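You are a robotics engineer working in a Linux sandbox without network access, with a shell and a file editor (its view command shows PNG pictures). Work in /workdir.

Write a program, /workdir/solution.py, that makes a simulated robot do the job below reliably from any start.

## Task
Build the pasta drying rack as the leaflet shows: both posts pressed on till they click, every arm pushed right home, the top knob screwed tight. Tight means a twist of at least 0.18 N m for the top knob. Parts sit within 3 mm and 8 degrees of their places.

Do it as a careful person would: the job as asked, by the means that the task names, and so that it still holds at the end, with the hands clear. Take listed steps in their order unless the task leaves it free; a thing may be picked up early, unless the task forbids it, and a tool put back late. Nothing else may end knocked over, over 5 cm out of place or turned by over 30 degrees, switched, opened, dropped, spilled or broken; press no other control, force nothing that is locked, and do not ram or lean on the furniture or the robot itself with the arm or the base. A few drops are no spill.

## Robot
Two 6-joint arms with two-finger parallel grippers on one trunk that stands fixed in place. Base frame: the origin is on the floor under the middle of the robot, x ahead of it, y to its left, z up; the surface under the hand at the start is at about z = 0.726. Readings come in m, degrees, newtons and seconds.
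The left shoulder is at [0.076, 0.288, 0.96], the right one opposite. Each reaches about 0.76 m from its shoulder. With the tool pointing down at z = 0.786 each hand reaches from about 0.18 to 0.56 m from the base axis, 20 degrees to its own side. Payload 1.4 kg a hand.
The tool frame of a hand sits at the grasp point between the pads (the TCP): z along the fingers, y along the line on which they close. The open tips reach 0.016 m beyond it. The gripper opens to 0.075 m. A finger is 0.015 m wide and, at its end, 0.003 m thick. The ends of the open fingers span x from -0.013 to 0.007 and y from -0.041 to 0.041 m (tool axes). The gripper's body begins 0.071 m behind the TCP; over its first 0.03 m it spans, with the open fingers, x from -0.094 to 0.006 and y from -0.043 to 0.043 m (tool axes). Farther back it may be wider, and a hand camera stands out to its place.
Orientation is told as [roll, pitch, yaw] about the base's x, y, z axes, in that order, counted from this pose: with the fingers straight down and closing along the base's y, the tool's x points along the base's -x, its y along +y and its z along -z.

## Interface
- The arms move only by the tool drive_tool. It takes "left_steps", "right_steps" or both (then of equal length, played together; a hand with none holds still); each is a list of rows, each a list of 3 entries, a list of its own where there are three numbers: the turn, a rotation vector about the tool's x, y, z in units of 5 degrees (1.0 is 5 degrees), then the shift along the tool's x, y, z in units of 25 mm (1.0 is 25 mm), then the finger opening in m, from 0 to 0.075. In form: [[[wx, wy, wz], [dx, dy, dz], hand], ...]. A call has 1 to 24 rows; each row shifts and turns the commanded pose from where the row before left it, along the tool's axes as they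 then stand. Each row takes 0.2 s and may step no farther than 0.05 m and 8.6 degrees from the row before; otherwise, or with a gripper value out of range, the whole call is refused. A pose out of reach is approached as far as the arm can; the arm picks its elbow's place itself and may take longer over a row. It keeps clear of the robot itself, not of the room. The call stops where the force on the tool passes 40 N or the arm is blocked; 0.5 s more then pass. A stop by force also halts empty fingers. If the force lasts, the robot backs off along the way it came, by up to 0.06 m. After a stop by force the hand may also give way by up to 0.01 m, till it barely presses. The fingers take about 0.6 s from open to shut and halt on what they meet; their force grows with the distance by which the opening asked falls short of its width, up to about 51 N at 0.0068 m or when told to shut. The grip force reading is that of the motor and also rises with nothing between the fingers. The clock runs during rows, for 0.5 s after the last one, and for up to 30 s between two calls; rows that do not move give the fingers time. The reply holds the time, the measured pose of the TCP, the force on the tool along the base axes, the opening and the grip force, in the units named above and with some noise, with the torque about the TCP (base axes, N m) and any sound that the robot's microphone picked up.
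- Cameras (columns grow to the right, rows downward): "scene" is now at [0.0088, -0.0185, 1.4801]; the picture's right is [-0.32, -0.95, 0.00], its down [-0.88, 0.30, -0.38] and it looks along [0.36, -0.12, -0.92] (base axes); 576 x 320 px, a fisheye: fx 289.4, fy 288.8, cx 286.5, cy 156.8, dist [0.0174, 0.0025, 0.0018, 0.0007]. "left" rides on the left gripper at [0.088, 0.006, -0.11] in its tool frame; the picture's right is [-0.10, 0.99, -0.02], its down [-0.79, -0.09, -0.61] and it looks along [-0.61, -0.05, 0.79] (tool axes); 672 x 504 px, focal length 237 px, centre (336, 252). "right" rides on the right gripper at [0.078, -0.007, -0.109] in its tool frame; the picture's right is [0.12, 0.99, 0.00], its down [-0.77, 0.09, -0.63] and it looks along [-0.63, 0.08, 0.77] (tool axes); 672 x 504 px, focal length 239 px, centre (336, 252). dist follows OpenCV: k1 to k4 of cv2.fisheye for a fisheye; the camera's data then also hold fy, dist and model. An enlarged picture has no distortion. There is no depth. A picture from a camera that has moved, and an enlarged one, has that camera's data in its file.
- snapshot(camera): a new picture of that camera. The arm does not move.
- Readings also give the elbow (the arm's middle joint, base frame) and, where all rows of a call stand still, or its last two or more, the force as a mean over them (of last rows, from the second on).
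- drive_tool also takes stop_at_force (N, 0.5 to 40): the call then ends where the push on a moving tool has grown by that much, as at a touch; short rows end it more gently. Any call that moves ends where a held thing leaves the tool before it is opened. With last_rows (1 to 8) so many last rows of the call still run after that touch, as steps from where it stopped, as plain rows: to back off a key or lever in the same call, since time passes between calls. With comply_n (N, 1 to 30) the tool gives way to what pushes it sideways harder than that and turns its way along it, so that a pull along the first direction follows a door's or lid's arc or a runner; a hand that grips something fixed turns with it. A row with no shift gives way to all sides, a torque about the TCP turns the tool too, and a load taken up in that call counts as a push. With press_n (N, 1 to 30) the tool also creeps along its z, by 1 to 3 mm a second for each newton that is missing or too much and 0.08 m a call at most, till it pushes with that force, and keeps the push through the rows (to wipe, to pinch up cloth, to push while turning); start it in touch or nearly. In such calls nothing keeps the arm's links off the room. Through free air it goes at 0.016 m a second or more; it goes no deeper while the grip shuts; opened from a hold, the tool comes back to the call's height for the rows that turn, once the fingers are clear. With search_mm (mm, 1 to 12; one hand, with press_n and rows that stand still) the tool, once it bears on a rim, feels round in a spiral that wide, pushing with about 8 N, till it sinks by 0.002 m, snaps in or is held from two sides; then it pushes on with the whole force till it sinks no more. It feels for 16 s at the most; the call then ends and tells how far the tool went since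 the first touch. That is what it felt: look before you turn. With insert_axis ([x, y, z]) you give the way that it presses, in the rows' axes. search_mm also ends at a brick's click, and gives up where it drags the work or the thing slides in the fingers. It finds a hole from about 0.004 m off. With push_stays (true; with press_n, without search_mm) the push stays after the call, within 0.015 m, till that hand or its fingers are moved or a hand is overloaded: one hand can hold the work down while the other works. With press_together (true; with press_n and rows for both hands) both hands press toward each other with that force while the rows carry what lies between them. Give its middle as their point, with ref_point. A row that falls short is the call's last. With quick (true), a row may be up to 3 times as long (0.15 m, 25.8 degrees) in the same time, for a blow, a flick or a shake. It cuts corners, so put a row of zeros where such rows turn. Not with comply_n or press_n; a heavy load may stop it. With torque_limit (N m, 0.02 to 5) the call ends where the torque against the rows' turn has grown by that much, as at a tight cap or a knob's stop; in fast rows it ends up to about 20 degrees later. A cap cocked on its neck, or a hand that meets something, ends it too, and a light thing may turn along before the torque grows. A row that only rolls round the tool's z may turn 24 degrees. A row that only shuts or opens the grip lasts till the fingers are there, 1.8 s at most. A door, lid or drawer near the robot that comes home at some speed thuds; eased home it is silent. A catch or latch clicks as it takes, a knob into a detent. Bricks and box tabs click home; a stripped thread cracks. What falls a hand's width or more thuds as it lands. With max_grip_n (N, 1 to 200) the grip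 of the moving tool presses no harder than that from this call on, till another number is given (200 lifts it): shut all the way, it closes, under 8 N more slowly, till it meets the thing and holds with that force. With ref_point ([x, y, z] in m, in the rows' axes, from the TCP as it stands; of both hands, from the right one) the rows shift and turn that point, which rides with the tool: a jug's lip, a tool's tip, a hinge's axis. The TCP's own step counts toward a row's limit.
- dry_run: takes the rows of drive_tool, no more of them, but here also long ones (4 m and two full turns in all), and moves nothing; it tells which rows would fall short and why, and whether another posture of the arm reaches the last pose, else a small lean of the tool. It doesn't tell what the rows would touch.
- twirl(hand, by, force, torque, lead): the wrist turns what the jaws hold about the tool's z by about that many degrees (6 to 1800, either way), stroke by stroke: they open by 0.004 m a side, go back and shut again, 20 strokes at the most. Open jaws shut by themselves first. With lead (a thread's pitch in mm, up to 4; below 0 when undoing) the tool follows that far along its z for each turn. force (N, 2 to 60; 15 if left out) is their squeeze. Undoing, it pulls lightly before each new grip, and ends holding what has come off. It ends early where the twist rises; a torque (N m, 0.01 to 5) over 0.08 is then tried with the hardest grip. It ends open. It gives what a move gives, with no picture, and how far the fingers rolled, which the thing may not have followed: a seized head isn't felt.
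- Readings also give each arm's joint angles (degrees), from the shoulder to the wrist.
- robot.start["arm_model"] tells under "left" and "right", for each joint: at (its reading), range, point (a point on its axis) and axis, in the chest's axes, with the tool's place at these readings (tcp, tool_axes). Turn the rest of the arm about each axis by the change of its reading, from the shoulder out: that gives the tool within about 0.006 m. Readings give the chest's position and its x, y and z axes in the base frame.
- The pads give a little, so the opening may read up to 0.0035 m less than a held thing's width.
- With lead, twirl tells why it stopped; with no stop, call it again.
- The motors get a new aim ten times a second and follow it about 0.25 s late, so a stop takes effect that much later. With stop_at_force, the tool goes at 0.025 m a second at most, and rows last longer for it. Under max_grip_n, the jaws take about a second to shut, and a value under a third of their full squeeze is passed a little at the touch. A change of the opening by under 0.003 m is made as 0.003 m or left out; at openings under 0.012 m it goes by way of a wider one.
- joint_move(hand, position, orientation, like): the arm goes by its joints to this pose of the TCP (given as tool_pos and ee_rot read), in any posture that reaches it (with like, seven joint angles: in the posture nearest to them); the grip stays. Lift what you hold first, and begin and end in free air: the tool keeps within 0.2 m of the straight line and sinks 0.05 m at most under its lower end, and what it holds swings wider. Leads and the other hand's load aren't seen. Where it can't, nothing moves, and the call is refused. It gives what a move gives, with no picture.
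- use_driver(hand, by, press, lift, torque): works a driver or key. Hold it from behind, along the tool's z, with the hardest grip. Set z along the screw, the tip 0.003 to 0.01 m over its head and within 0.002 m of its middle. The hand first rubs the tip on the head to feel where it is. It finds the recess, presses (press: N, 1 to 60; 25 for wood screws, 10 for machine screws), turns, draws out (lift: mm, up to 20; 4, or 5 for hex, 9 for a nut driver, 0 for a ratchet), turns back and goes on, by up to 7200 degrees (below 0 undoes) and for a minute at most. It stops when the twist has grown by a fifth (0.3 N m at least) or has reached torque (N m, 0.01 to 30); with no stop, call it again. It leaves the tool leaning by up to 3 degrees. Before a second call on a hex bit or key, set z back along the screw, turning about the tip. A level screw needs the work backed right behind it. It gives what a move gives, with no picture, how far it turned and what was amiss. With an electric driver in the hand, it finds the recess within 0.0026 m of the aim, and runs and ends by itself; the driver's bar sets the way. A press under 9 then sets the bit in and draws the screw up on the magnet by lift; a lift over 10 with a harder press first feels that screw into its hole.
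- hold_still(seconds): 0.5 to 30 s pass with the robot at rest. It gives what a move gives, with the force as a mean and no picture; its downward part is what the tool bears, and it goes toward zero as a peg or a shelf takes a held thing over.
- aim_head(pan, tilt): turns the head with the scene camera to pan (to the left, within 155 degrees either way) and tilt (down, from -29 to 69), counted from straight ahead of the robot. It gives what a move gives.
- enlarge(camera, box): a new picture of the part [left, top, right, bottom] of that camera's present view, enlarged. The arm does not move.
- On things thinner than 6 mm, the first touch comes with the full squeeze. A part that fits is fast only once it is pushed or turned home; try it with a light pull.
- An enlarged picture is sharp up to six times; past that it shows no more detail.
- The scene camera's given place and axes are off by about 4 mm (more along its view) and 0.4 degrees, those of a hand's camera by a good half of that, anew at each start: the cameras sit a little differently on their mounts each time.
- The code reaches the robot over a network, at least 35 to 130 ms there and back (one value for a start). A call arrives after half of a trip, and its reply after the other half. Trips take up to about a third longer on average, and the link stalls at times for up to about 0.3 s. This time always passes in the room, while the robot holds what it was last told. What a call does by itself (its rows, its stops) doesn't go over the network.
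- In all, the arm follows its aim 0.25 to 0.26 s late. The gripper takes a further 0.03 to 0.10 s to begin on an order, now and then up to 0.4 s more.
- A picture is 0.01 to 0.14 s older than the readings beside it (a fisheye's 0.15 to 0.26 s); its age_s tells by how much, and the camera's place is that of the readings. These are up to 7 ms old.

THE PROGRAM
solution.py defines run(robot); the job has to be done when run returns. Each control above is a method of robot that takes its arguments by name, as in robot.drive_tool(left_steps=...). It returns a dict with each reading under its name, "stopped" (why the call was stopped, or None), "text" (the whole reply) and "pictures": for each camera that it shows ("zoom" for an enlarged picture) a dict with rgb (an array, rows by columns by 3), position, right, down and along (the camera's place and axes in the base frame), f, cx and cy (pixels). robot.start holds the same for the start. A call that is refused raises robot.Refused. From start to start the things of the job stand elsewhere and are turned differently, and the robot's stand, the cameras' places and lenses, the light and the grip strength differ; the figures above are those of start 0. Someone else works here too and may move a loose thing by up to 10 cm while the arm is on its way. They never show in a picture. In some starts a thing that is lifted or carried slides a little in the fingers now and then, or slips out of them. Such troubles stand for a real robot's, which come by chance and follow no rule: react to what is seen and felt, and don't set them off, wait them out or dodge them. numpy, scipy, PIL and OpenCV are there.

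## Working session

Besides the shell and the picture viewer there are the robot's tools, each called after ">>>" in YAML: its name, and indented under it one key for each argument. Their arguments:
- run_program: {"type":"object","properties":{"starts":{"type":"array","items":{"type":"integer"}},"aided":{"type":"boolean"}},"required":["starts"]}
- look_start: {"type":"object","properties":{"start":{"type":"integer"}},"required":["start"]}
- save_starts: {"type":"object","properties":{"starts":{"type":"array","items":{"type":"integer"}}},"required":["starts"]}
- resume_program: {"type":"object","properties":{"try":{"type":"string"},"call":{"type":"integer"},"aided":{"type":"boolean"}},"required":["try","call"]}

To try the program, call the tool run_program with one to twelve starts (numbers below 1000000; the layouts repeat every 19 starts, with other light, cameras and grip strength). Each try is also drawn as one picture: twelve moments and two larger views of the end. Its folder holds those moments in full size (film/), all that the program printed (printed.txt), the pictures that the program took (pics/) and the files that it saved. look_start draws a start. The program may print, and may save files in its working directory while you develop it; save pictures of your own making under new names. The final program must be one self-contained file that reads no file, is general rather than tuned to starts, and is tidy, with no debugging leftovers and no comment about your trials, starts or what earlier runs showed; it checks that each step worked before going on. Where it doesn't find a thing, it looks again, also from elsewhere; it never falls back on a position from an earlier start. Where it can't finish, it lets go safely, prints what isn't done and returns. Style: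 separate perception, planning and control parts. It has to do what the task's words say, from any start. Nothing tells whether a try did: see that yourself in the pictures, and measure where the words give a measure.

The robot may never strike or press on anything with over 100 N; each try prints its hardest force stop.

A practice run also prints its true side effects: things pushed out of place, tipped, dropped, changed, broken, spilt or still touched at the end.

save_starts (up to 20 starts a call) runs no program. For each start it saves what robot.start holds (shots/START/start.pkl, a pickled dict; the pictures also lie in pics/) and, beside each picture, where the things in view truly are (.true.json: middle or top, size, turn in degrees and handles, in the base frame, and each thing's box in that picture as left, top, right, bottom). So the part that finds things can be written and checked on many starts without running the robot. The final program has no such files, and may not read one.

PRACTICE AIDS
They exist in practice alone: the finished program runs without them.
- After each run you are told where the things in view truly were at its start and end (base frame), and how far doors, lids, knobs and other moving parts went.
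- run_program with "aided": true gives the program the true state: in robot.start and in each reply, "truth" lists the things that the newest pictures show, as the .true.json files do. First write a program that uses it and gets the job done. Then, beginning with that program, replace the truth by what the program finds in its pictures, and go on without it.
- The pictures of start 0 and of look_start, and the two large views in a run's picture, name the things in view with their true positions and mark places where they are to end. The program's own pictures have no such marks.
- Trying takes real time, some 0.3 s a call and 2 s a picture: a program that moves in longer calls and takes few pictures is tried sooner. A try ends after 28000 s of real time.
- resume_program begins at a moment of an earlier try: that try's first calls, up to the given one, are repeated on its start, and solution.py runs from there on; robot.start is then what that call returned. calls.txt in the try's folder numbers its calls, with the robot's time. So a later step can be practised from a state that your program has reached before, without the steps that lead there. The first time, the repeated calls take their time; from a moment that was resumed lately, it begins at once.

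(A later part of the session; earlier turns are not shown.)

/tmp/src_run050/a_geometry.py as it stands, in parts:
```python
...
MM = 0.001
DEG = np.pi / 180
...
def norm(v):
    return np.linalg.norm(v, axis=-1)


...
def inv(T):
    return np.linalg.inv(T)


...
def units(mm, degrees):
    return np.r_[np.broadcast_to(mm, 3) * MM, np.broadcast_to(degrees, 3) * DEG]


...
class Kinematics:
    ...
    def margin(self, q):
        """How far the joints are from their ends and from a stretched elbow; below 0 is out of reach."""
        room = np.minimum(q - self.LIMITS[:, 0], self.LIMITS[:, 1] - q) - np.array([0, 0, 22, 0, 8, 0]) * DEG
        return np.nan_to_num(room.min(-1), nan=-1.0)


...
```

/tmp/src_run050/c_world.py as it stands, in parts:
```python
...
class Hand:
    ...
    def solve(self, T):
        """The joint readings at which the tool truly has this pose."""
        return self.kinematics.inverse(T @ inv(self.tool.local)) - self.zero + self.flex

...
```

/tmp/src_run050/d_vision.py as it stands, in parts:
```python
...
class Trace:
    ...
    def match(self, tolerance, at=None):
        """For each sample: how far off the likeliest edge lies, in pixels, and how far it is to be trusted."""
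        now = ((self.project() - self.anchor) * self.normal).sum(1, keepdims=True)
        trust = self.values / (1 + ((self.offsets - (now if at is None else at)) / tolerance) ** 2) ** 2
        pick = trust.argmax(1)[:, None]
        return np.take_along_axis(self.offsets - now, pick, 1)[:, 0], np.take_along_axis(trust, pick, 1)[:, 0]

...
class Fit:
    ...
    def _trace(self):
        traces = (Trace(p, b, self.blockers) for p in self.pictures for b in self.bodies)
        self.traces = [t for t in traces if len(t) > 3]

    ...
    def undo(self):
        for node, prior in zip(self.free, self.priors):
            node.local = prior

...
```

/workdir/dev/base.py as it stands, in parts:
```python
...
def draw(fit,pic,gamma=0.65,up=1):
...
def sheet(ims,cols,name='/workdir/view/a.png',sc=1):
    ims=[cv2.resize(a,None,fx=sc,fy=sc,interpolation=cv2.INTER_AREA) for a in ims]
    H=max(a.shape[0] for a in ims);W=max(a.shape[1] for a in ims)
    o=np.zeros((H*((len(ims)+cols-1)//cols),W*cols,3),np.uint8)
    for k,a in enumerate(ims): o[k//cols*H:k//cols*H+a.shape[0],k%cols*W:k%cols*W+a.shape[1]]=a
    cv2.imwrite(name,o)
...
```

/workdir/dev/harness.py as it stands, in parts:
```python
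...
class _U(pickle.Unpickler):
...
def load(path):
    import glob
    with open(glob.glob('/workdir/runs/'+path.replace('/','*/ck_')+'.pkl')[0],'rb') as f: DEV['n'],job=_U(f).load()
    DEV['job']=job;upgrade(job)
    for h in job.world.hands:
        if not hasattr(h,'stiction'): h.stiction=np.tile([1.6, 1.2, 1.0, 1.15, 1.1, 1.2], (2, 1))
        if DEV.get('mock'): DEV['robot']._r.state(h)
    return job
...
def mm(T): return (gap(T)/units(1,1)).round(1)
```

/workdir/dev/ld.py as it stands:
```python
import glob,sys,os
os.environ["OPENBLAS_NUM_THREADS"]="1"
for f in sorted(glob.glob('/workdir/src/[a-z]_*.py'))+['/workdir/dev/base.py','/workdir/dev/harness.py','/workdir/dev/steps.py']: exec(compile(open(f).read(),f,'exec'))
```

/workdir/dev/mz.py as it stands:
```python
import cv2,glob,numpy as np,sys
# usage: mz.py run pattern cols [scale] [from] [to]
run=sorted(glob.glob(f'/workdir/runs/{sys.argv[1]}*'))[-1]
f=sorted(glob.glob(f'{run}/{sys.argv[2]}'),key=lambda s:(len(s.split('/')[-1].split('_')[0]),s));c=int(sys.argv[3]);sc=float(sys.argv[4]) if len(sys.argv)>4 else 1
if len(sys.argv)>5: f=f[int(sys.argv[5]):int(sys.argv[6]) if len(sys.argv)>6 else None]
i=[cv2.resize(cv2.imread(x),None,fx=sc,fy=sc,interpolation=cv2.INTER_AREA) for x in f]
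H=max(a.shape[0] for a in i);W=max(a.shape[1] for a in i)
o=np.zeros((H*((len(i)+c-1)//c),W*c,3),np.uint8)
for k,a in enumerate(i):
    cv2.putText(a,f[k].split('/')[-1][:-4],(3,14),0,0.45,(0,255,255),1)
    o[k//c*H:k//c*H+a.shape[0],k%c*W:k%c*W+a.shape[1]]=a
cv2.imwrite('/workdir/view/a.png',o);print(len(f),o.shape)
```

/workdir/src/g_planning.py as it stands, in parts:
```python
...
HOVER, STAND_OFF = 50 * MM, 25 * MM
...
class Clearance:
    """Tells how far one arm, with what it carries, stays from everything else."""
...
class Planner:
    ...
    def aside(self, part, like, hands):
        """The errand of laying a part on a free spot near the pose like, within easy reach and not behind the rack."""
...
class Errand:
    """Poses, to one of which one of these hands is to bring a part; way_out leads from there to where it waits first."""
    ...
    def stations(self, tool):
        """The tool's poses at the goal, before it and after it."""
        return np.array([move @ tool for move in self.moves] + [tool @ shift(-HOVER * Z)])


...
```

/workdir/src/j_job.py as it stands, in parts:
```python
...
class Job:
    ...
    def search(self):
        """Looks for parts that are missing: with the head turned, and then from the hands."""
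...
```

View /workdir/view/a.png

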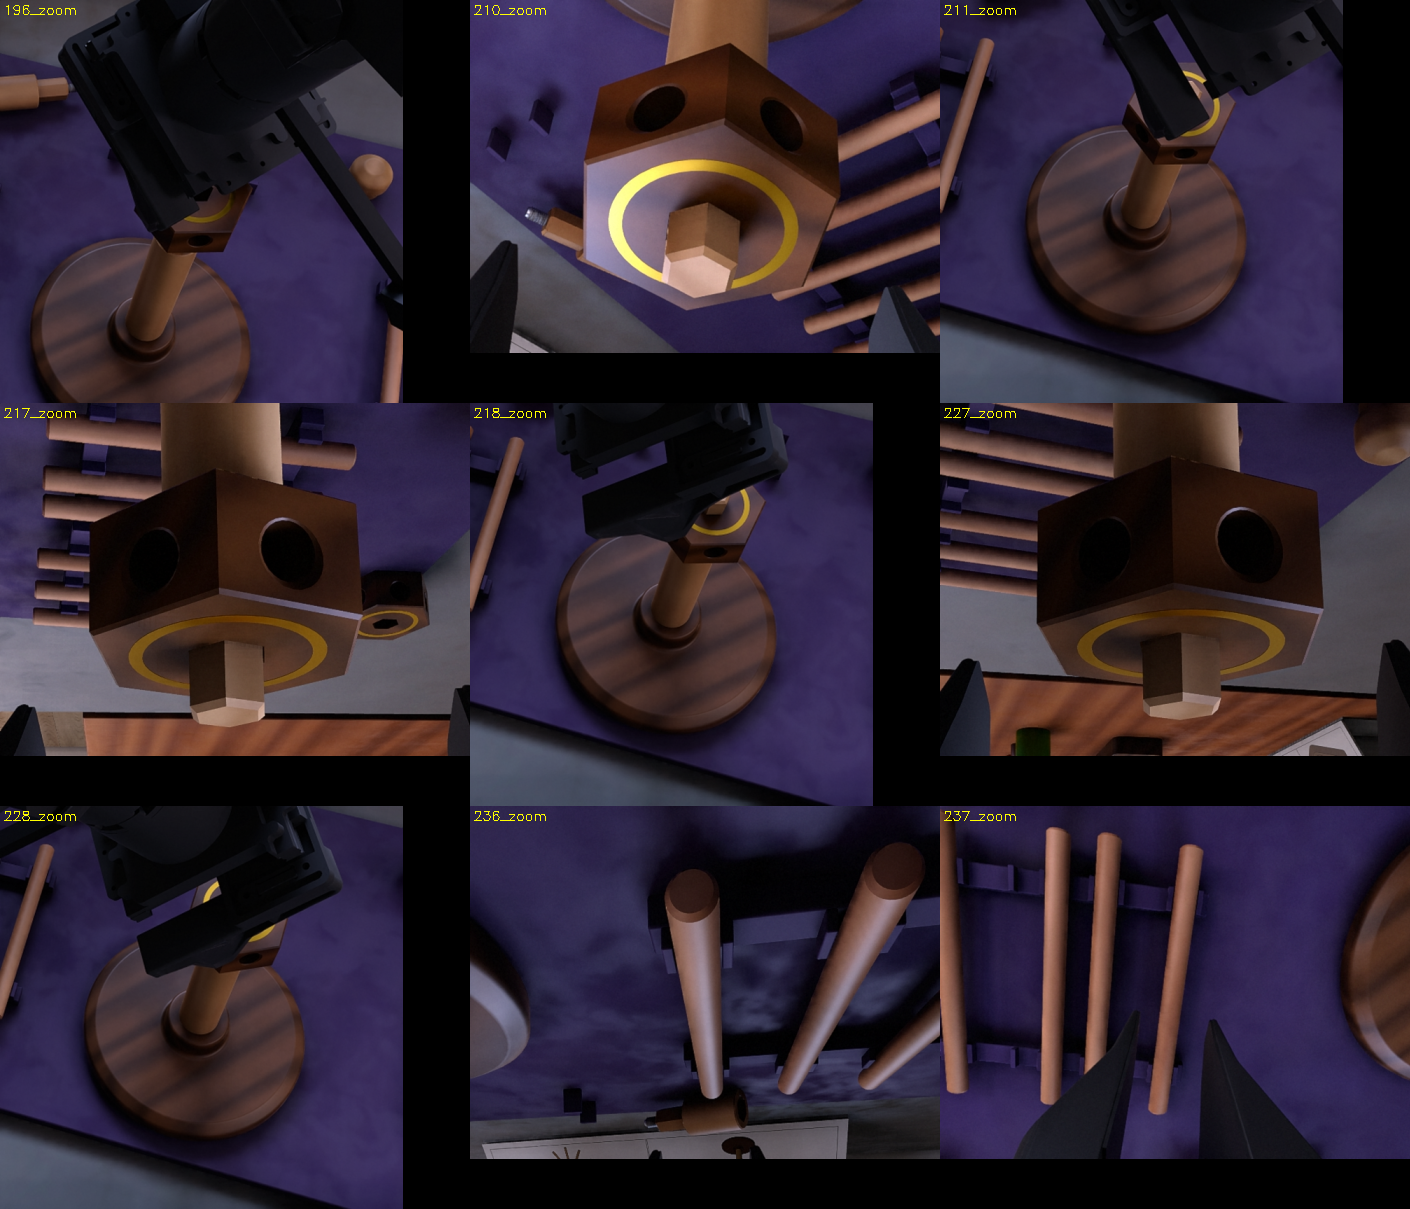

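```bash
cd /workdir && python dev/mz.py 050_start191 'pics/*zoom.png' 3 0.7 59 65; cat > dev/q1.py <<'EOF'
exec(open('dev/ld.py').read())
fit,w=_U(open(sorted(glob.glob('runs/050_start191/k0226*'))[0],'rb')).load()
h=w.hands[0];m=h.mate;p=m.part
G=inv(p.local);print('after',mm(G)[:3],np.arctan2(-G[2,0],G[2,2])/DEG%360, mm(h.tool.local))
fit.undo()
G=inv(p.local);print('prior',mm(G)[:3],np.arctan2(-G[2,0],G[2,2])/DEG%360, mm(h.tool.local),m.offset/units(1,1))
fit._trace()
for t in fit.traces: t.search(3)
ims=[draw(fit,p) for p in fit.pictures]
sheet(ims,2,sc=1)
EOF
cp view/a.png view/b.png; python dev/q1.py
```

```text
6 (806, 1410, 3)
after [-12.9  -0.3  98.1] 211.59916555629607 [ 0.6  2.6 -0.1  0.5  0.5  0.3]
prior [-13.   -0.4  98.3] 209.95035731247282 [0. 0. 0. 0. 0. 0.] [-1.711 -2.534 40.055 -0.285  0.177 -0.649]
```

View /workdir/view/b.png

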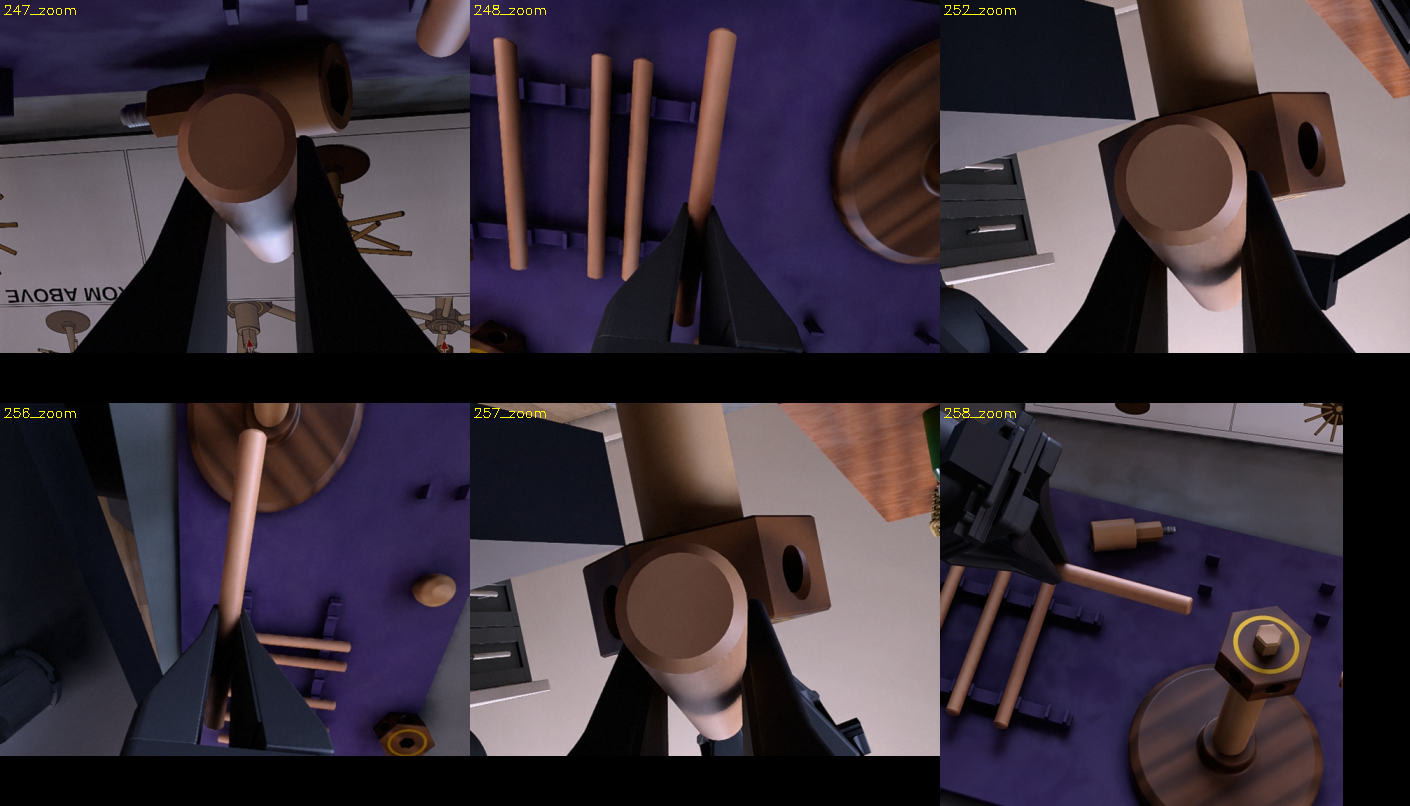

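View /workdir/view/a.png

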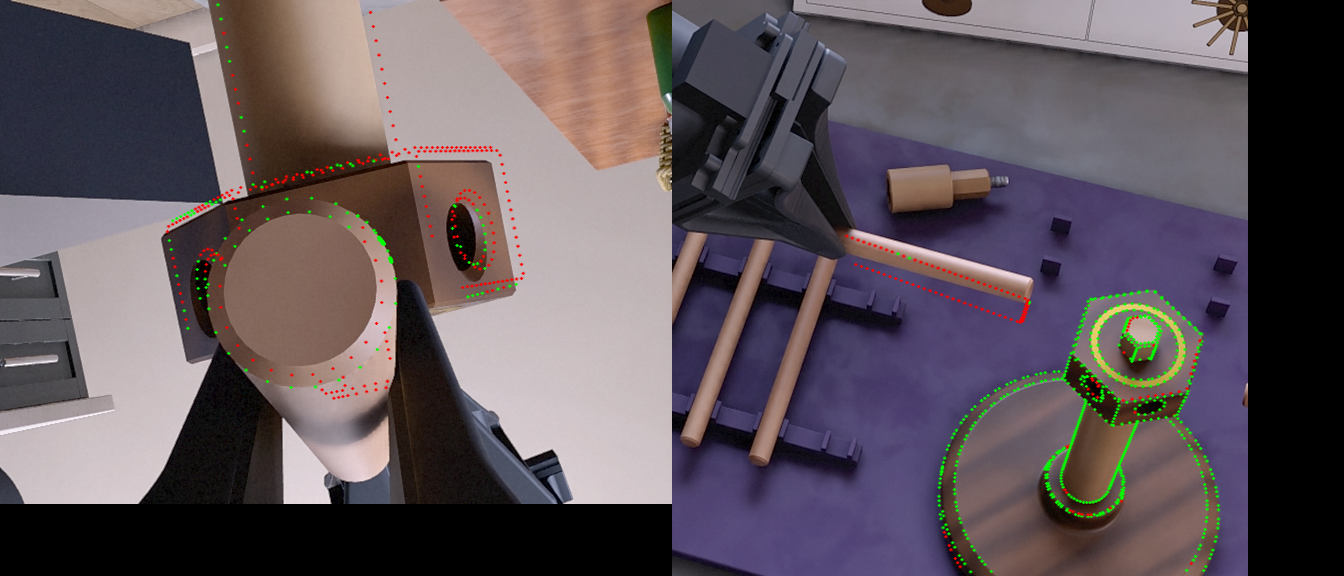

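```bash
cd /workdir && cat > dev/w4.py <<'EOF'
import glob,re,sys,numpy as np
for d in sorted(glob.glob('runs/04[4-9]_*')+glob.glob('runs/05*')):
    try: L=open(d+'/dev.txt').read().split('\n')
    except: continue
    holds=[]
    for i,l in enumerate(L):
        if ' hold ' in l: holds.append(' '.join(l.split()[2:8]))
        m=re.match(r'#(\d+) in hand (.*) (\d\.\d\d) \[(.*)\]',l)
        if m:
            v=np.array(m[4].split(),float)
            if np.linalg.norm(v[:3])>4.5 or np.linalg.norm(v[3:])>4 or float(m[3])<0.7:
                nxt=next((x for x in L[i+1:] if ' look ' in x or 'Trouble' in x),'')
                print(d[5:],m[1],m[2],m[3],v,holds[-2:],re.sub(' +',' ',nxt)[:70])
EOF
python dev/w4.py | cut -c1-250
```

```text
044_start100 85 long post 0.69 [-0.7 -0.1  0.4 -0.1  0.6  0.3] ['foot left 0.8 36.7 tilt 180', 'long post left 4.1 78.1 tilt'] #87 look 0.91(234)/0.92(228) 0.92(105)/0.92(205) [-2.8 2.9 39.1 -0.4 0
044_start102 721 short post 0.58 [ 0.1 -0.3 -0.  -0.2 -0.8  0.2] ['short post left 4.7 23.1 tilt', 'short post left 2.1 29.4 tilt'] #721 Trouble: the short post has slipped
044_start102 752 short post 0.62 [ 0.1 -0.1  0.1 -0.9  0.3  0.3] ['short post left 2.1 29.4 tilt', 'short post left 2.7 29.4 tilt'] #752 Trouble: the short post has slipped
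044_start102 786 short post 0.61 [-0.1 -0.3  0.  -0.2  0.1  0.8] ['short post left 2.7 29.4 tilt', 'short post left 1.5 28.2 tilt'] #786 Trouble: the short post has slipped
044_start102 820 short post 0.65 [-0.  -0.2  0.1 -0.4  0.1  1.6] ['short post left 1.5 28.2 tilt', 'short post left 2.0 29.4 tilt'] #822 look 0.89(623)/0.95(811) 0.78(96)/0.88(121) [-1.6 0.2 37.3 0.6 -0
048_start104 109 long post 0.83 [ 3.4  0.6 -3.8 -0.6 -0.2  0.8] ['foot left 0.9 37.8 tilt 170', 'long post left 10.5 98.9 tilt'] #140 look 0.71(231)/0.00(0) 0.91(99)/0.00(0) [-1.4 3.1 33. -0.2 0.1 1.
048_start104 134 long post 0.83 [-3.1  5.   1.9  1.5  1.6  0.9] ['long post left 10.5 98.9 tilt', 'long post left 2.1 82.1 tilt'] #140 look 0.71(231)/0.00(0) 0.91(99)/0.00(0) [-1.4 3.1 33. -0.2 0.1 1.
048_start104 331 arm 0.93 [  4.8   0.5 -11.1   0.2  -2.    0.1] ['arm left 1.0 99.8 tilt 240', 'arm right 0.4 101.9 tilt 220'] #332 Trouble: the arm has slipped
048_start104 332 arm 0.57 [ 3.7 -3.3  0.1 -1.1 -1.4 -0.5] ['arm left 1.0 99.8 tilt 240', 'arm right 0.4 101.9 tilt 220'] #332 Trouble: the arm has slipped
048_start104 798 arm 0.69 [-1.4 -0.3  0.4 -0.1  1.2 -0.1] ['arm left 2.5 74.8 tilt 240', 'arm right 1.4 76.9 tilt 220'] #807 look 0.93(60)/0.93(1118) 1.00(20)/0.87(47) [ 2.9 0.5 42.2 -0.3 0.
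048_start104 894 arm 0.95 [ 0.2 -0.7 -8.1 -0.2 -0.7 -0.2] ['arm left 2.5 74.8 tilt 240', 'arm right 1.3 76.9 tilt 220'] #904 look 0.86(24)/0.94(1262) 1.00(23)/0.93(51) [ 3.1 0.6 42.6 -0.1 -0
048_start104 994 arm 0.93 [ 2.3 -1.  -7.6 -0.1 -0.5 -0.4] ['arm left 2.3 75.9 tilt 230', 'arm right 1.3 76.9 tilt 220'] #1004 look 0.95(227)/0.93(1397) 1.00(31)/0.96(61) [ 4.3 0.5 42.1 0.1 -
048_start108 86 long post 0.81 [-1.8  4.   3.5  0.8  0.4  0.6] ['foot left 0.8 37.4 tilt 180', 'long post left 3.2 81.7 tilt'] #92 look 0.90(250)/0.95(233) 0.92(114)/0.89(187) [ 1.1 -0.7 38.9 0.4 1
048_start108 301 arm 0.67 [-2.5 -0.1  0.4  0.2  1.1 -0.2] ['arm left 2.9 97.5 tilt 240', 'arm right 0.5 98.6 tilt 230'] #309 look 0.90(37)/0.96(760) 1.00(33)/0.94(47) [ 5.7 1.9 40.6 -0.3 -0.
048_start108 479 short post 0.66 [ 0.7  0.3  0.2  0.1  0.1 -0.1] ['arm right 0.6 98.6 tilt 230', 'short post left 0.7 25.4 tilt'] #484 look 0.96(606)/0.97(785) 0.93(70)/1.00(11) [-0.1 1.6 35.4 1. 0. 0
048_start109 516 short post 0.84 [-4.2 -2.3  1.1 -0.9  1.5 -1.1] ['short post left 7.3 18.9 tilt', 'short post left 2.9 26.6 tilt'] #522 look 0.93(620)/0.96(853) 0.89(81)/0.80(176) [-0. -2.2 35.3 0.5 0.
048_start110 583 short post 0.59 [-0.2 -0.2 -0.   0.2  0.1  0.6] ['arm right 1.6 75.4 tilt 240', 'short post left 2.0 28.3 tilt'] #585 look 0.81(625)/0.96(210) 0.83(46)/0.00(0) [-1.2 0.1 39.7 -0.4 0.2
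048_start110 603 short post 0.57 [-0.1 -0.2 -0.2  0.1  0.1  0.1] ['arm right 1.6 75.4 tilt 240', 'short post left 2.0 28.3 tilt'] #605 look 0.85(549)/0.96(166) 0.60(93)/0.00(0) [-1.4 1.3 14.8 1.5 -0.2
048_start110 634 short post 0.63 [-1.6 -0.3  0.3 -0.1  0.6 -0.5] ['short post left 2.0 28.3 tilt', 'short post left 2.9 29.4 tilt'] #640 look 0.82(623)/0.95(161) 0.70(72)/0.00(0) [ 0.5 -3. 36.5 -0. -0.5
048_start110 638 short post 0.61 [-1.1 -2.1 -0.4 -0.2  0.4  0.5] ['short post left 2.0 28.3 tilt', 'short post left 2.9 29.4 tilt'] #640 look 0.82(623)/0.95(161) 0.70(72)/0.00(0) [ 0.5 -3. 36.5 -0. -0.5
048_start110 659 short post 0.62 [ 0.7  1.   0.4  1.6 -0.9  0.3] ['short post left 2.0 28.3 tilt', 'short post left 2.9 29.4 tilt'] #661 look 0.80(500)/1.00(120) 0.61(115)/0.00(0) [-0.4 -0.7 1. 2. -1. 1
048_start110 667 short post 0.64 [ 0.6  1.2  0.1 -1.6  0.6  0.2] ['short post left 2.0 28.3 tilt', 'short post left 2.9 29.4 tilt'] #694 look 0.83(598)/0.95(230) 0.72(73)/0.00(0) [-1.5 -0.5 35.7 0.1 -0.
048_start110 688 short post 0.66 [-0.8 -0.3  0.4  0.2  0.2 -0.1] ['short post left 2.9 29.4 tilt', 'short post left 4.3 30.2 tilt'] #694 look 0.83(598)/0.95(230) 0.72(73)/0.00(0) [-1.5 -0.5 35.7 0.1 -0.
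048_start110 692 short post 0.55 [-0.6 -1.1 -0.2 -0.7  0.6  0.6] ['short post left 2.9 29.4 tilt', 'short post left 4.3 30.2 tilt'] #694 look 0.83(598)/0.95(230) 0.72(73)/0.00(0) [-1.5 -0.5 35.7 0.1 -0.
048_start110 707 short post 0.54 [ 0.3  0.4  0.1  1.5 -0.7  0.1] ['short post left 2.9 29.4 tilt', 'short post left 4.3 30.2 tilt'] #709 look 0.83(501)/0.96(115) 0.53(113)/0.00(0) [-0.1 -0.4 4.5 1.9 -1.
048_start110 715 short post 0.67 [ 0.3  0.9  0.2 -1.2  0.5  0.1] ['short post left 2.9 29.4 tilt', 'short post left 4.3 30.2 tilt'] #742 look 0.97(621)/0.96(786) 0.81(55)/0.82(22) [ 0. -2.7 40.6 -0.5 0.
048_start110 740 short post 0.59 [ 0.1 -0.2  0.   0.  -0.   0.6] ['short post left 4.3 30.2 tilt', 'short post left 5.4 25.4 tilt'] #742 look 0.97(621)/0.96(786) 0.81(55)/0.82(22) [ 0. -2.7 40.6 -0.5 0.
048_start111 79 long post 0.68 [-0.   0.8 -0.1 -0.1 -0.2  0.9] ['foot left 0.8 38.2 tilt 180', 'long post left 5.3 84.1 tilt'] #85 look 0.90(250)/0.93(231) 0.93(113)/0.92(222) [-0.2 2.7 39.6 0.8 0.
048_start111 83 long post 0.67 [ 0.2  0.3  0.2 -0.1 -0.1  1.9] ['foot left 0.8 38.2 tilt 180', 'long post left 5.3 84.1 tilt'] #85 look 0.90(250)/0.93(231) 0.93(113)/0.92(222) [-0.2 2.7 39.6 0.8 0.
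048_start111 522 arm 0.99 [-5.7  0.  -0.6 -0.1  2.5  0.2] ['arm right 3.8 86.6 tilt 110', 'arm right 3.9 101.2 tilt 110'] #527 look 0.86(118)/0.95(741) 1.00(33)/0.96(75) [ 3.2 1.2 44.9 -0.3 -1
048_start112 195 arm 0.95 [ 6.2 -0.7  0.4 -0.2 -3.6 -0.1] ['arm left 0.6 96.7 tilt 230', 'arm right 0.5 96.7 tilt 230'] #200 look 0.95(105)/0.96(586) 0.99(39)/0.96(69) [ 9.7 5.8 36.9 0.4 -4.
048_start112 693 arm 0.57 [-1.5 -1.2  1.2 -0.1  0.6 -0.5] ['arm left 0.9 97.7 tilt 220', 'arm right 1.3 96.7 tilt 230'] #703 look 0.90(314)/0.94(1282) 0.97(77)/0.91(71) [-2.3 3.2 39.8 -0.9 -
048_start112 816 arm 0.61 [-1.1 -0.9  1.2 -0.2  0.6 -0.3] ['arm left 0.8 97.7 tilt 220', 'arm right 1.4 96.7 tilt 230'] #826 look 0.92(286)/0.92(1408) 0.96(79)/0.92(71) [-2.8 4.3 39.6 -0.5 -
048_start113 307 arm 0.95 [ 19.8  -0.5   2.8  -0.1 -10.1  -0.2] ['arm left 1.1 99.7 tilt 240', 'arm right 1.1 99.7 tilt 240'] #316 look 0.88(92)/0.94(718) 1.00(32)/0.94(51) [-1.5 -0.9 39.1 -0.4 -0
048_start113 716 arm 0.97 [ 2.   0.3  4.3 -0.  -0.7  0.2] ['arm left 3.1 99.8 tilt 250', 'arm right 1.2 100.8 tilt 230'] #725 look 0.81(43)/0.92(1232) 0.99(33)/0.90(40) [-3.3 -0.5 39.4 -1. 0.
048_start120 819 arm 0.97 [-5.7 -0.8  1.8 -0.1  2.3 -0.6] ['arm left 4.0 90.2 tilt 115', 'arm right 2.8 100.6 tilt 250'] #828 look 0.92(802)/0.91(1370) 0.98(52)/0.95(66) [ 1.5 3.1 41.9 0.2 -2
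050_start191 216 arm 0.95 [ 26.    1.1   2.6   0.6 -10.5  -0.1] ['arm left 0.6 97.2 tilt 220', 'arm right 3.0 81.9 tilt 110'] #226 look 0.82(231)/0.93(563) 0.68(82)/0.34(74) [-3.2 -6.8 40.7 -1.8 1
050_start192 503 short post 0.70 [ 1.  -4.3 -2.5 -1.5  0.9 -2.9] ['short post left 3.9 20.3 tilt', 'short post left 3.6 26.8 tilt'] #509 look 0.97(587)/0.95(871) 0.93(47)/0.73(121) [ 2.2 -1. 38.1 1.1 -1
050_start192 702 short post 0.63 [-0.3 -0.1 -0.1  0.1  1.5 -0.6] ['short post left 3.9 20.3 tilt', 'short post left 3.6 26.8 tilt'] #729 look 0.98(512)/0.95(720) 0.86(47)/0.00(0) [-1. 0.6 36. 0.5 0. -0.
050_start192 727 short post 0.63 [-0.  -0.  -0.1  0.3  0.2 -0. ] ['short post left 3.6 26.8 tilt', 'short post left 1.4 25.5 tilt'] #729 look 0.98(512)/0.95(720) 0.86(47)/0.00(0) [-1. 0.6 36. 0.5 0. -0.
050_start192 936 arm 0.97 [ 27.2  -3.    2.7  -0.6 -11.1  -1.4] ['arm left 3.3 84.9 tilt 115', 'arm right 1.6 74.7 tilt 220'] #945 look 0.95(691)/0.92(1285) 1.00(52)/0.96(65) [-0.2 3.7 39.9 0.1 -0
050_start192 1041 arm 0.80 [ 4.1 -3.7  0.7 -1.3 -1.4 -0.9] ['hub left 0.5 17.2 tilt 140', 'arm right 1.4 111.0 tilt 220'] #1043 look 0.92(499)/0.93(1292) 0.95(111)/0.95(79) [ 7.2 -3.4 38.8 -1.
050_start193 517 short post 0.64 [ 0.1  0.2 -0.   0.3 -0.1 -0.5] ['short post right 6.4 23.2 tilt', 'short post right 1.8 30.3 tilt'] #519 look 0.86(594)/0.95(394) 0.84(62)/0.00(0) [-4.4 -2.2 34. -0.3 0.7
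050_start194 61 foot 0.83 [-6.   1.6  1.1  0.1 -0.6  0.6] ['foot right 0.9 37.1 tilt 180'] #84 look 0.89(134)/0.93(231) 0.92(108)/0.91(167) [ 1.9 -1.1 39.9 0.3 -
050_start194 539 short post 0.49 [-1.1 -0.1  0.8 -0.2 -0.2 -0.1] ['arm right 2.8 85.4 tilt 115', 'short post left 0.8 25.2 tilt'] #545 look 0.95(625)/0.95(592) 0.86(44)/0.00(0) [-5.3 -2.7 33.2 0.6 1.1
050_start194 543 short post 0.61 [-0.2  0.2  0.   0.1  0.2  0.3] ['arm right 2.8 85.4 tilt 115', 'short post left 0.8 25.2 tilt'] #545 look 0.95(625)/0.95(592) 0.86(44)/0.00(0) [-5.3 -2.7 33.2 0.6 1.1
050_start195 292 arm 0.64 [-1.4  0.5  0.5 -0.3  0.2  0.5] ['arm left 2.0 94.5 tilt 250', 'arm right 0.6 96.9 tilt 230'] #300 look 0.86(153)/0.91(667) 0.98(53)/0.91(33) [ 1.6 0.6 41.2 -1.1 -0
050_start195 389 arm 0.61 [-1.3  0.5  0.7 -0.   0.2  0.3] ['arm left 2.1 93.2 tilt 260', 'arm right 0.6 96.9 tilt 230'] #397 look 0.83(93)/0.92(824) 0.99(49)/0.86(21) [ 0.9 1.1 40.4 -0.7 -0.
050_start195 709 arm 0.69 [-2.9  0.1  1.2 -0.1  1.3  0.1] ['arm left 2.8 70.6 tilt 250', 'arm right 1.0 96.9 tilt 230'] #717 look 0.77(159)/0.90(1153) 0.96(42)/0.00(0) [ 0. 2.1 40.2 -1. -0.6
050_start195 803 arm 0.69 [-3.6  0.8 -0.5  0.2  2.1  0.3] ['arm left 2.6 71.8 tilt 240', 'arm right 0.9 96.9 tilt 230'] #812 look 0.79(201)/0.90(1356) 1.00(40)/0.88(35) [-1.5 -1.1 40.6 -1. -
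050_start198 604 arm 0.88 [-5.4 -2.2  0.1 -0.7  2.1 -0.5] ['arm right 1.9 92.4 tilt 260', 'arm right 1.0 95.0 tilt 240'] #609 look 0.94(162)/0.95(877) 1.00(32)/0.93(40) [ 0.1 -1.2 41.3 0.8 2.
050_start198 607 arm 0.96 [-4.5  1.1 -0.4  0.5  2.2  0.1] ['arm right 1.9 92.4 tilt 260', 'arm right 1.0 95.0 tilt 240'] #609 look 0.94(162)/0.95(877) 1.00(32)/0.93(40) [ 0.1 -1.2 41.3 0.8 2.
050_start206 62 foot 0.75 [-1.7 -4.1  0.8  0.   0.1 -0.2] ['foot right 0.6 38.0 tilt 170'] #90 look 0.07(195)/0.26(235) 0.92(109)/0.91(190) [-1.8 2.3 37.9 -0.3 0
050_start206 271 arm 1.00 [-7.2  1.7 -3.6  0.7  5.1  0.2] ['arm left 2.4 99.9 tilt 115', 'arm right 3.2 62.2 tilt 260'] #280 look 0.83(169)/0.93(521) 1.00(26)/0.91(53) [ 2.9 6.4 43.6 -1.2 -0
050_start208 499 short post 0.69 [-0.1  0.1 -0.  -0.   0.1  1.1] ['short post left 3.6 24.8 tilt', 'short post left 1.4 28.1 tilt'] #501 look 0.89(531)/0.96(337) 0.87(44)/0.00(0) [-0.3 1.5 36.8 -0.2 0.2
```

```bash
cd /workdir && cat dev/w3.py; python dev/w3.py 050 | cut -c1-200 | tail -40
```

```text
import glob,re,sys,numpy as np,collections
R=collections.defaultdict(list);A=collections.defaultdict(list)
for d in sorted(glob.glob('/workdir/runs/%s*'%sys.argv[1])):
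    g={};side='l';last=None;kind=None;first=False
    for l in open(d+'/dev.txt'):
        m=re.match(r'#(\d+) hold (.*) (left|right) (\S+) (\S+) tilt (\d+)',l)
        if m: g[m[3][0]]=int(m[6]);kind=m[2]
        if ' tap ' in l: side=l.split()[2]
        if ' creep ' in l: first=True
        if ' look ' in l and kind=='arm':
            v=[float(x) for x in re.findall(r'\[([^\]]*)\]',l)[0].split()];t=g.get(side,0);t='110-135' if t<150 else t
            if v[2]<11.5: R[t].append(v[:2])
            if first and last: A[t].append(last[:2]+[v[2]<12.3])
            last=v;first=False
for t in sorted(R,key=str):
    a=np.array(A[t]);print(t,len(R[t]),np.mean(R[t],0).round(2),np.std(R[t],0).round(2),'first-go %.2f of %d'%(a[:,2].mean(),len(a)),'x of ok %.2f, failed'%a[a[:,2]>0,0].mean(),a[a[:,2]==0,0])
110-135 19 [ 0.66 -0.03] [0.43 0.33] first-go 0.77 of 26 x of ok 0.12, failed [ 0.  -0.1 -0.  -0.1  0.7  0.4]
220 6 [ 1.48 -0.6 ] [1.39 0.31] first-go 0.71 of 7 x of ok -0.14, failed [-0.2 -0.3]
230 17 [ 0.8  -0.08] [0.27 0.35] first-go 0.88 of 26 x of ok -0.07, failed [0.4 1.1 1.1]
240 27 [0.99 0.12] [0.46 0.39] first-go 0.72 of 43 x of ok -0.11, failed [ 1.1  1.   0.2  0.1  0.8  0.   0.6 -0.8  0.6 -0.2  1.2  0. ]
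250 17 [ 0.98 -0.19] [0.59 0.3 ] first-go 0.86 of 21 x of ok -0.03, failed [ 1.1 -0.3  0.8]
260 5 [-0.5   0.24] [1.53 0.34] first-go 0.50 of 8 x of ok -0.25, failed [-0.5  0.4 -2.  -0.2]
```

```bash
cd /workdir && cat > dev/q1.py <<'EOF'
exec(open('dev/ld.py').read())
job=load('050_start191/trouble257');w=job.world;P=job.planner
for h in w.hands:
    G=inv(h.held.local);print(h.name,mm(G)[:3],np.arctan2(-G[2,0],G[2,2])/DEG%360,h.width,h.origin[:3,3],h.origin[:3,0],h.mate, mm(h.tool.local))
    for e in (Errand([h], [h.origin], HOVER * Z),P.aside(h.held,h.origin,[h])):
        room=Clearance(w,h,load=np.zeros((0,4)));out=[]
        for goal in e.goals:
            j=h.solve(e.stations(goal@G));out.append((h.kinematics.margin(j).min()/DEG,room(j).min()/MM))
        out=np.array(out);print(len(out),out[out[:,0]>0].round(1).tolist() if len(out)>1 else out)
EOF
python dev/q1.py;  dev/lg 050_start191 | awk -F'[# ]' '$2>=255' | cut -c1-220; cat src/a_geometry.py | sed -n 1,130p
```

```text
left [-12.7  -0.3  98.4] 210.4353144538144 0.0099 [ 0.464 -0.045  0.757] [-0.001  0.005 -1.   ] None [0. 0. 0. 0. 0. 0.]
1 [[ 11.904 -13.158]]
120 [[30.6, -26.2], [29.3, -11.9], [23.5, -8.4], [27.7, -8.4]]
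right [-7.4 -0.1 79.9] 106.65964968785914 0.0099 [ 0.244 -0.289  0.757] [-0.008  0.001 -1.   ] None [0. 0. 0. 0. 0. 0.]
1 [[29.492  3.927]]
120 [[4.5, -4.3], [17.4, -4.3], [32.6, -4.3], [20.2, -4.3], [16.6, -4.3], [21.7, -4.3], [6.5, -4.3], [10.8, -4.3], [23.8, -4.3], [20.5, -4.3], [25.1, -4.3], [21.0, -4.3], [10.7, -5.9], [13.3, -4.3], [17.7, -4.3], [11.2, -4.3], [36.8, -4.3], [9.5, -4.3], [8.5, -4.3], [42.7, -4.3], [25.7, -4.3], [30.4, -4.3], [16.9, -4.3], [24.1, -4.3], [21.5, -4.3], [26.8, -4.3], [21.5, -4.3], [6.0, -4.3], [28.8, -4.3]]
#255 look 0.81(213)/0.93(564) 0.68(75)/0.47(74) [-2.4 -6.2 41.3 -1.4 1.4 -0.7] doubt 0.48 [322.5 -139.7 758.2]
#255 Trouble: the arm and its seat aren't both seen
#255 checkpoint trouble255 t=604 cpu=64
#257 Trouble: there is no place for the arm
#257 checkpoint trouble257 t=608 cpu=65
#258 Trouble: there is no place for the arm
#258 checkpoint trouble258 t=610 cpu=65
#259 Trouble: there is no place for the arm
#259 checkpoint trouble259 t=612 cpu=66
#260 Trouble: there is no place for the arm
#260 checkpoint trouble260 t=614 cpu=66
#261 Trouble: there is no place for the arm
#261 checkpoint trouble261 t=616 cpu=66
#266 in hand arm 0.95 [3. -0.2 0.8 -0. -1.1 -0.1]
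#276 checkpoint end t=649 cpu=67
#276 undone: 1 x hub, 12 x arm, 1 x short post, 1 x knob
import contextlib
import itertools

import cv2
import numpy as np
from scipy.linalg import block_diag
from scipy.optimize import least_squares
from scipy.spatial import ConvexHull
from scipy.spatial.transform import Rotation

# ======================================================================================
# Geometry: poses are 4 x 4 matrices, lengths are metres, angles are radians
# ======================================================================================

MM = 0.001
DEG = np.pi / 180
X, Y, Z = np.eye(3)
HANDS = ("left", "right")


def unit(v):
    v = np.asarray(v, float)
    return v / (np.linalg.norm(v, axis=-1, keepdims=True) + 1e-12)


def norm(v):
    return np.linalg.norm(v, axis=-1)


def wrap(angle, period=2 * np.pi):
    return (angle + period / 2) % period - period / 2


def heading(v):
    return np.arctan2(v[..., 1], v[..., 0])


def rot_exp(v):
    return cv2.Rodrigues(np.asarray(v, float))[0]


def rot_log(rotation):
    return Rotation.from_matrix(rotation[..., :3, :3]).as_rotvec()


def pose(rotation=np.eye(3), position=(0, 0, 0)):
    T = np.eye(4)
    T[:3, :3], T[:3, 3] = rotation[:3, :3], position
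    return T


def shift(*v):
    return pose(position=np.ravel(v))


def turn(axis, angle):
    """Rotation about coordinate axis 0, 1 or 2; an array of angles gives an array of poses."""
    angle = np.asarray(angle, float)
    T = np.tile(np.eye(4), angle.shape + (1, 1))
    i, j = (axis + 1) % 3, (axis + 2) % 3
    T[..., i, i] = T[..., j, j] = np.cos(angle)
    T[..., j, i] = np.sin(angle)
    T[..., i, j] = -T[..., j, i]
    return T


def inv(T):
    return np.linalg.inv(T)


def place(T, points):
    return np.asarray(points, float) @ T[:3, :3].T + T[:3, 3]


def nudge(step):
    """The pose of a small step: three shifts, then a rotation vector."""
    return pose(rot_exp(step[3:6]), step[:3])


def gap(T):
    """The inverse of nudge."""
    return np.r_[T[:3, 3], rot_log(T)]


def difference(A, B):
    """The shift and the turn that take pose B to pose A, in the axes that both are given in."""
    return np.r_[A[:3, 3] - B[:3, 3], rot_log(A @ inv(B))]


def frame(z_axis, x_hint, position=(0, 0, 0)):
    z = unit(z_axis)
    y = unit(np.cross(z, x_hint))
    return pose(np.c_[np.cross(y, z), y, z], position)


def blend(A, B, t):
    rotation = A[:3, :3] @ rot_exp(t * rot_log(inv(A) @ B))
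    return pose(rotation, (1 - t) * A[:3, 3] + t * B[:3, 3])


def respun(A, B):
    """The turn about its own z axis that brings pose A nearest to pose B."""
    M = inv(A) @ B
    return turn(2, np.arctan2(M[1, 0] - M[0, 1], M[0, 0] + M[1, 1]))


def angle_between(a, b):
    return np.arccos(np.clip(unit(a) @ unit(b), -1, 1))


def units(mm, degrees):
    return np.r_[np.broadcast_to(mm, 3) * MM, np.broadcast_to(degrees, 3) * DEG]


def spread(mm, degrees, about=np.eye(4)):
    """The covariance of a pose that is unsure by so much along and round the axes of a frame fixed in it."""
    R = about[:3, :3]
    root = np.block([[R, np.cross(about[:3, 3], R.T).T], [0 * R, R]]) * units(mm, degrees)
    return root @ root.T


class Node:
    """A frame in a tree of poses."""

    def __init__(self, local, parent=None, shape=None):
        self.local, self.parent, self.shape = local, parent, shape

    @property
    def world(self):
        return self.local if self.parent is None else self.parent.world @ self.local
```

```bash
cd /workdir && grep -h -E "out of reach|would meet|blocked" runs/04[4-9]*/dev.txt runs/050*/dev.txt | grep drive_tool | cut -c1-520 | head -30
```

```text
#466 drive_tool {'stopped': 'stopped in row 9 (left hand): the arm was blocked (arm near the other arm); the commanded pose is now the measured one', 'stopped in row 9 (left hand)': 'the arm was blocked (arm near the other arm); the commanded pose is now the measured one'}
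#470 drive_tool {'stopped': 'stopped in row 10 (left hand): the arm was blocked (arm near the other arm); the commanded pose is now the measured one', 'stopped in row 10 (left hand)': 'the arm was blocked (arm near the other arm); the commanded pose is now the measured one'}
#362 drive_tool {'stopped': 'stopped in row 12 (left hand): the arm was blocked (arm near the other arm); the commanded pose is now the measured one', 'stopped in row 12 (left hand)': 'the arm was blocked (arm near the other arm); the commanded pose is now the measured one'}
#363 drive_tool {'left hand out of reach, approached as far as the arm can': 'row 2 (row 2: the arm would meet the other arm; short by 0.021 m and 5.0 degrees)'}
#364 drive_tool {'left hand out of reach, approached as far as the arm can': 'row 1 (row 1: the arm would meet the other arm; short by 0.017 m and 4.0 degrees)'}
#365 drive_tool {'left hand out of reach, approached as far as the arm can': 'row 1 (row 1: the arm would meet the other arm; short by 0.018 m and 4.0 degrees)'}
#809 drive_tool {'stopped': 'stopped in row 6 (right hand): the arm was blocked (hand on something outside); the commanded pose is now the measured one', 'stopped in row 6 (right hand)': 'the arm was blocked (hand on something outside); the commanded pose is now the measured one'}
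#405 drive_tool {'right hand out of reach, approached as far as the arm can': 'row 2 (row 2: the arm would meet the other arm; short by 0.005 m and 1.0 degrees)'}
#1007 drive_tool {'right hand out of reach, approached as far as the arm can': "row 1 (row 1: the arm can't take that pose from this posture; short by 0.0 m and 3.0 degrees)"}
#1271 drive_tool {'left hand out of reach, approached as far as the arm can': "row 1 (row 1: the arm can't take that pose from this posture; short by 0.0 m and 3.0 degrees)"}
#270 drive_tool {'stopped': 'stopped in row 5 (left hand): the arm was blocked (arm near the other arm); the commanded pose is now the measured one', 'stopped in row 5 (left hand)': 'the arm was blocked (arm near the other arm); the commanded pose is now the measured one'}
#1018 drive_tool {'stopped': 'stopped in row 6 (left hand): the arm was blocked (arm near the other arm); the commanded pose is now the measured one', 'stopped in row 6 (left hand)': 'the arm was blocked (arm near the other arm); the commanded pose is now the measured one'}
#218 drive_tool {'stopped': 'stopped in row 5 (left hand): the arm was blocked (arm near the other arm); the commanded pose is now the measured one', 'stopped in row 5 (left hand)': 'the arm was blocked (arm near the other arm); the commanded pose is now the measured one'}
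#278 drive_tool {'left hand out of reach, approached as far as the arm can': 'row 1 (row 1: the arm would meet the other arm; short by 0.014 m and 2.0 degrees)', 'right hand out of reach, approached as far as the arm can': 'row 1 (row 1: the arm would meet the other arm; short by 0.008 m and 2.0 degrees)'}
#282 drive_tool {'left hand out of reach, approached as far as the arm can': 'row 1 (row 1: the arm would meet the other arm; short by 0.024 m and 5.0 degrees)'}
#579 drive_tool {'left hand out of reach, approached as far as the arm can': 'row 2 (row 2: the arm would meet the other arm; short by 0.005 m and 1.0 degrees)'}
#522 drive_tool {'stopped': 'stopped in row 5 (left hand): the arm was blocked (arm near the other arm); the commanded pose is now the measured one', 'stopped in row 5 (left hand)': 'the arm was blocked (arm near the other arm); the commanded pose is now the measured one'}
#334 drive_tool {'left hand out of reach, approached as far as the arm can': 'row 2 (row 2: the arm would meet the other arm; short by 0.004 m and 2.0 degrees)', 'right hand out of reach, approached as far as the arm can': 'row 2 (row 2: the arm would meet the other arm; short by 0.006 m and 3.0 degrees)'}
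#338 drive_tool {'left hand out of reach, approached as far as the arm can': 'row 1 (row 1: the arm would meet the other arm; short by 0.029 m and 7.0 degrees)'}
#342 drive_tool {'left hand out of reach, approached as far as the arm can': 'row 1 (row 1: the arm would meet the other arm; short by 0.011 m and 2.0 degrees)'}
#346 drive_tool {'left hand out of reach, approached as far as the arm can': 'row 1 (row 1: the arm would meet the other arm; short by 0.013 m and 1.0 degrees)'}
#350 drive_tool {'left hand out of reach, approached as far as the arm can': 'row 1 (row 1: the arm would meet the other arm; short by 0.014 m and 2.0 degrees)'}
#354 drive_tool {'left hand out of reach, approached as far as the arm can': 'row 1 (row 1: the arm would meet the other arm; short by 0.012 m and 1.0 degrees)'}
#358 drive_tool {'left hand out of reach, approached as far as the arm can': 'row 1 (row 1: the arm would meet the other arm; short by 0.012 m and 1.0 degrees)'}
#362 drive_tool {'left hand out of reach, approached as far as the arm can': 'row 1 (row 1: the arm would meet the other arm; short by 0.013 m and 1.0 degrees)'}
#364 drive_tool {'right hand out of reach, approached as far as the arm can': 'row 4 (row 4: the arm would meet the other arm; short by 0.013 m and 3.0 degrees)'}
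```

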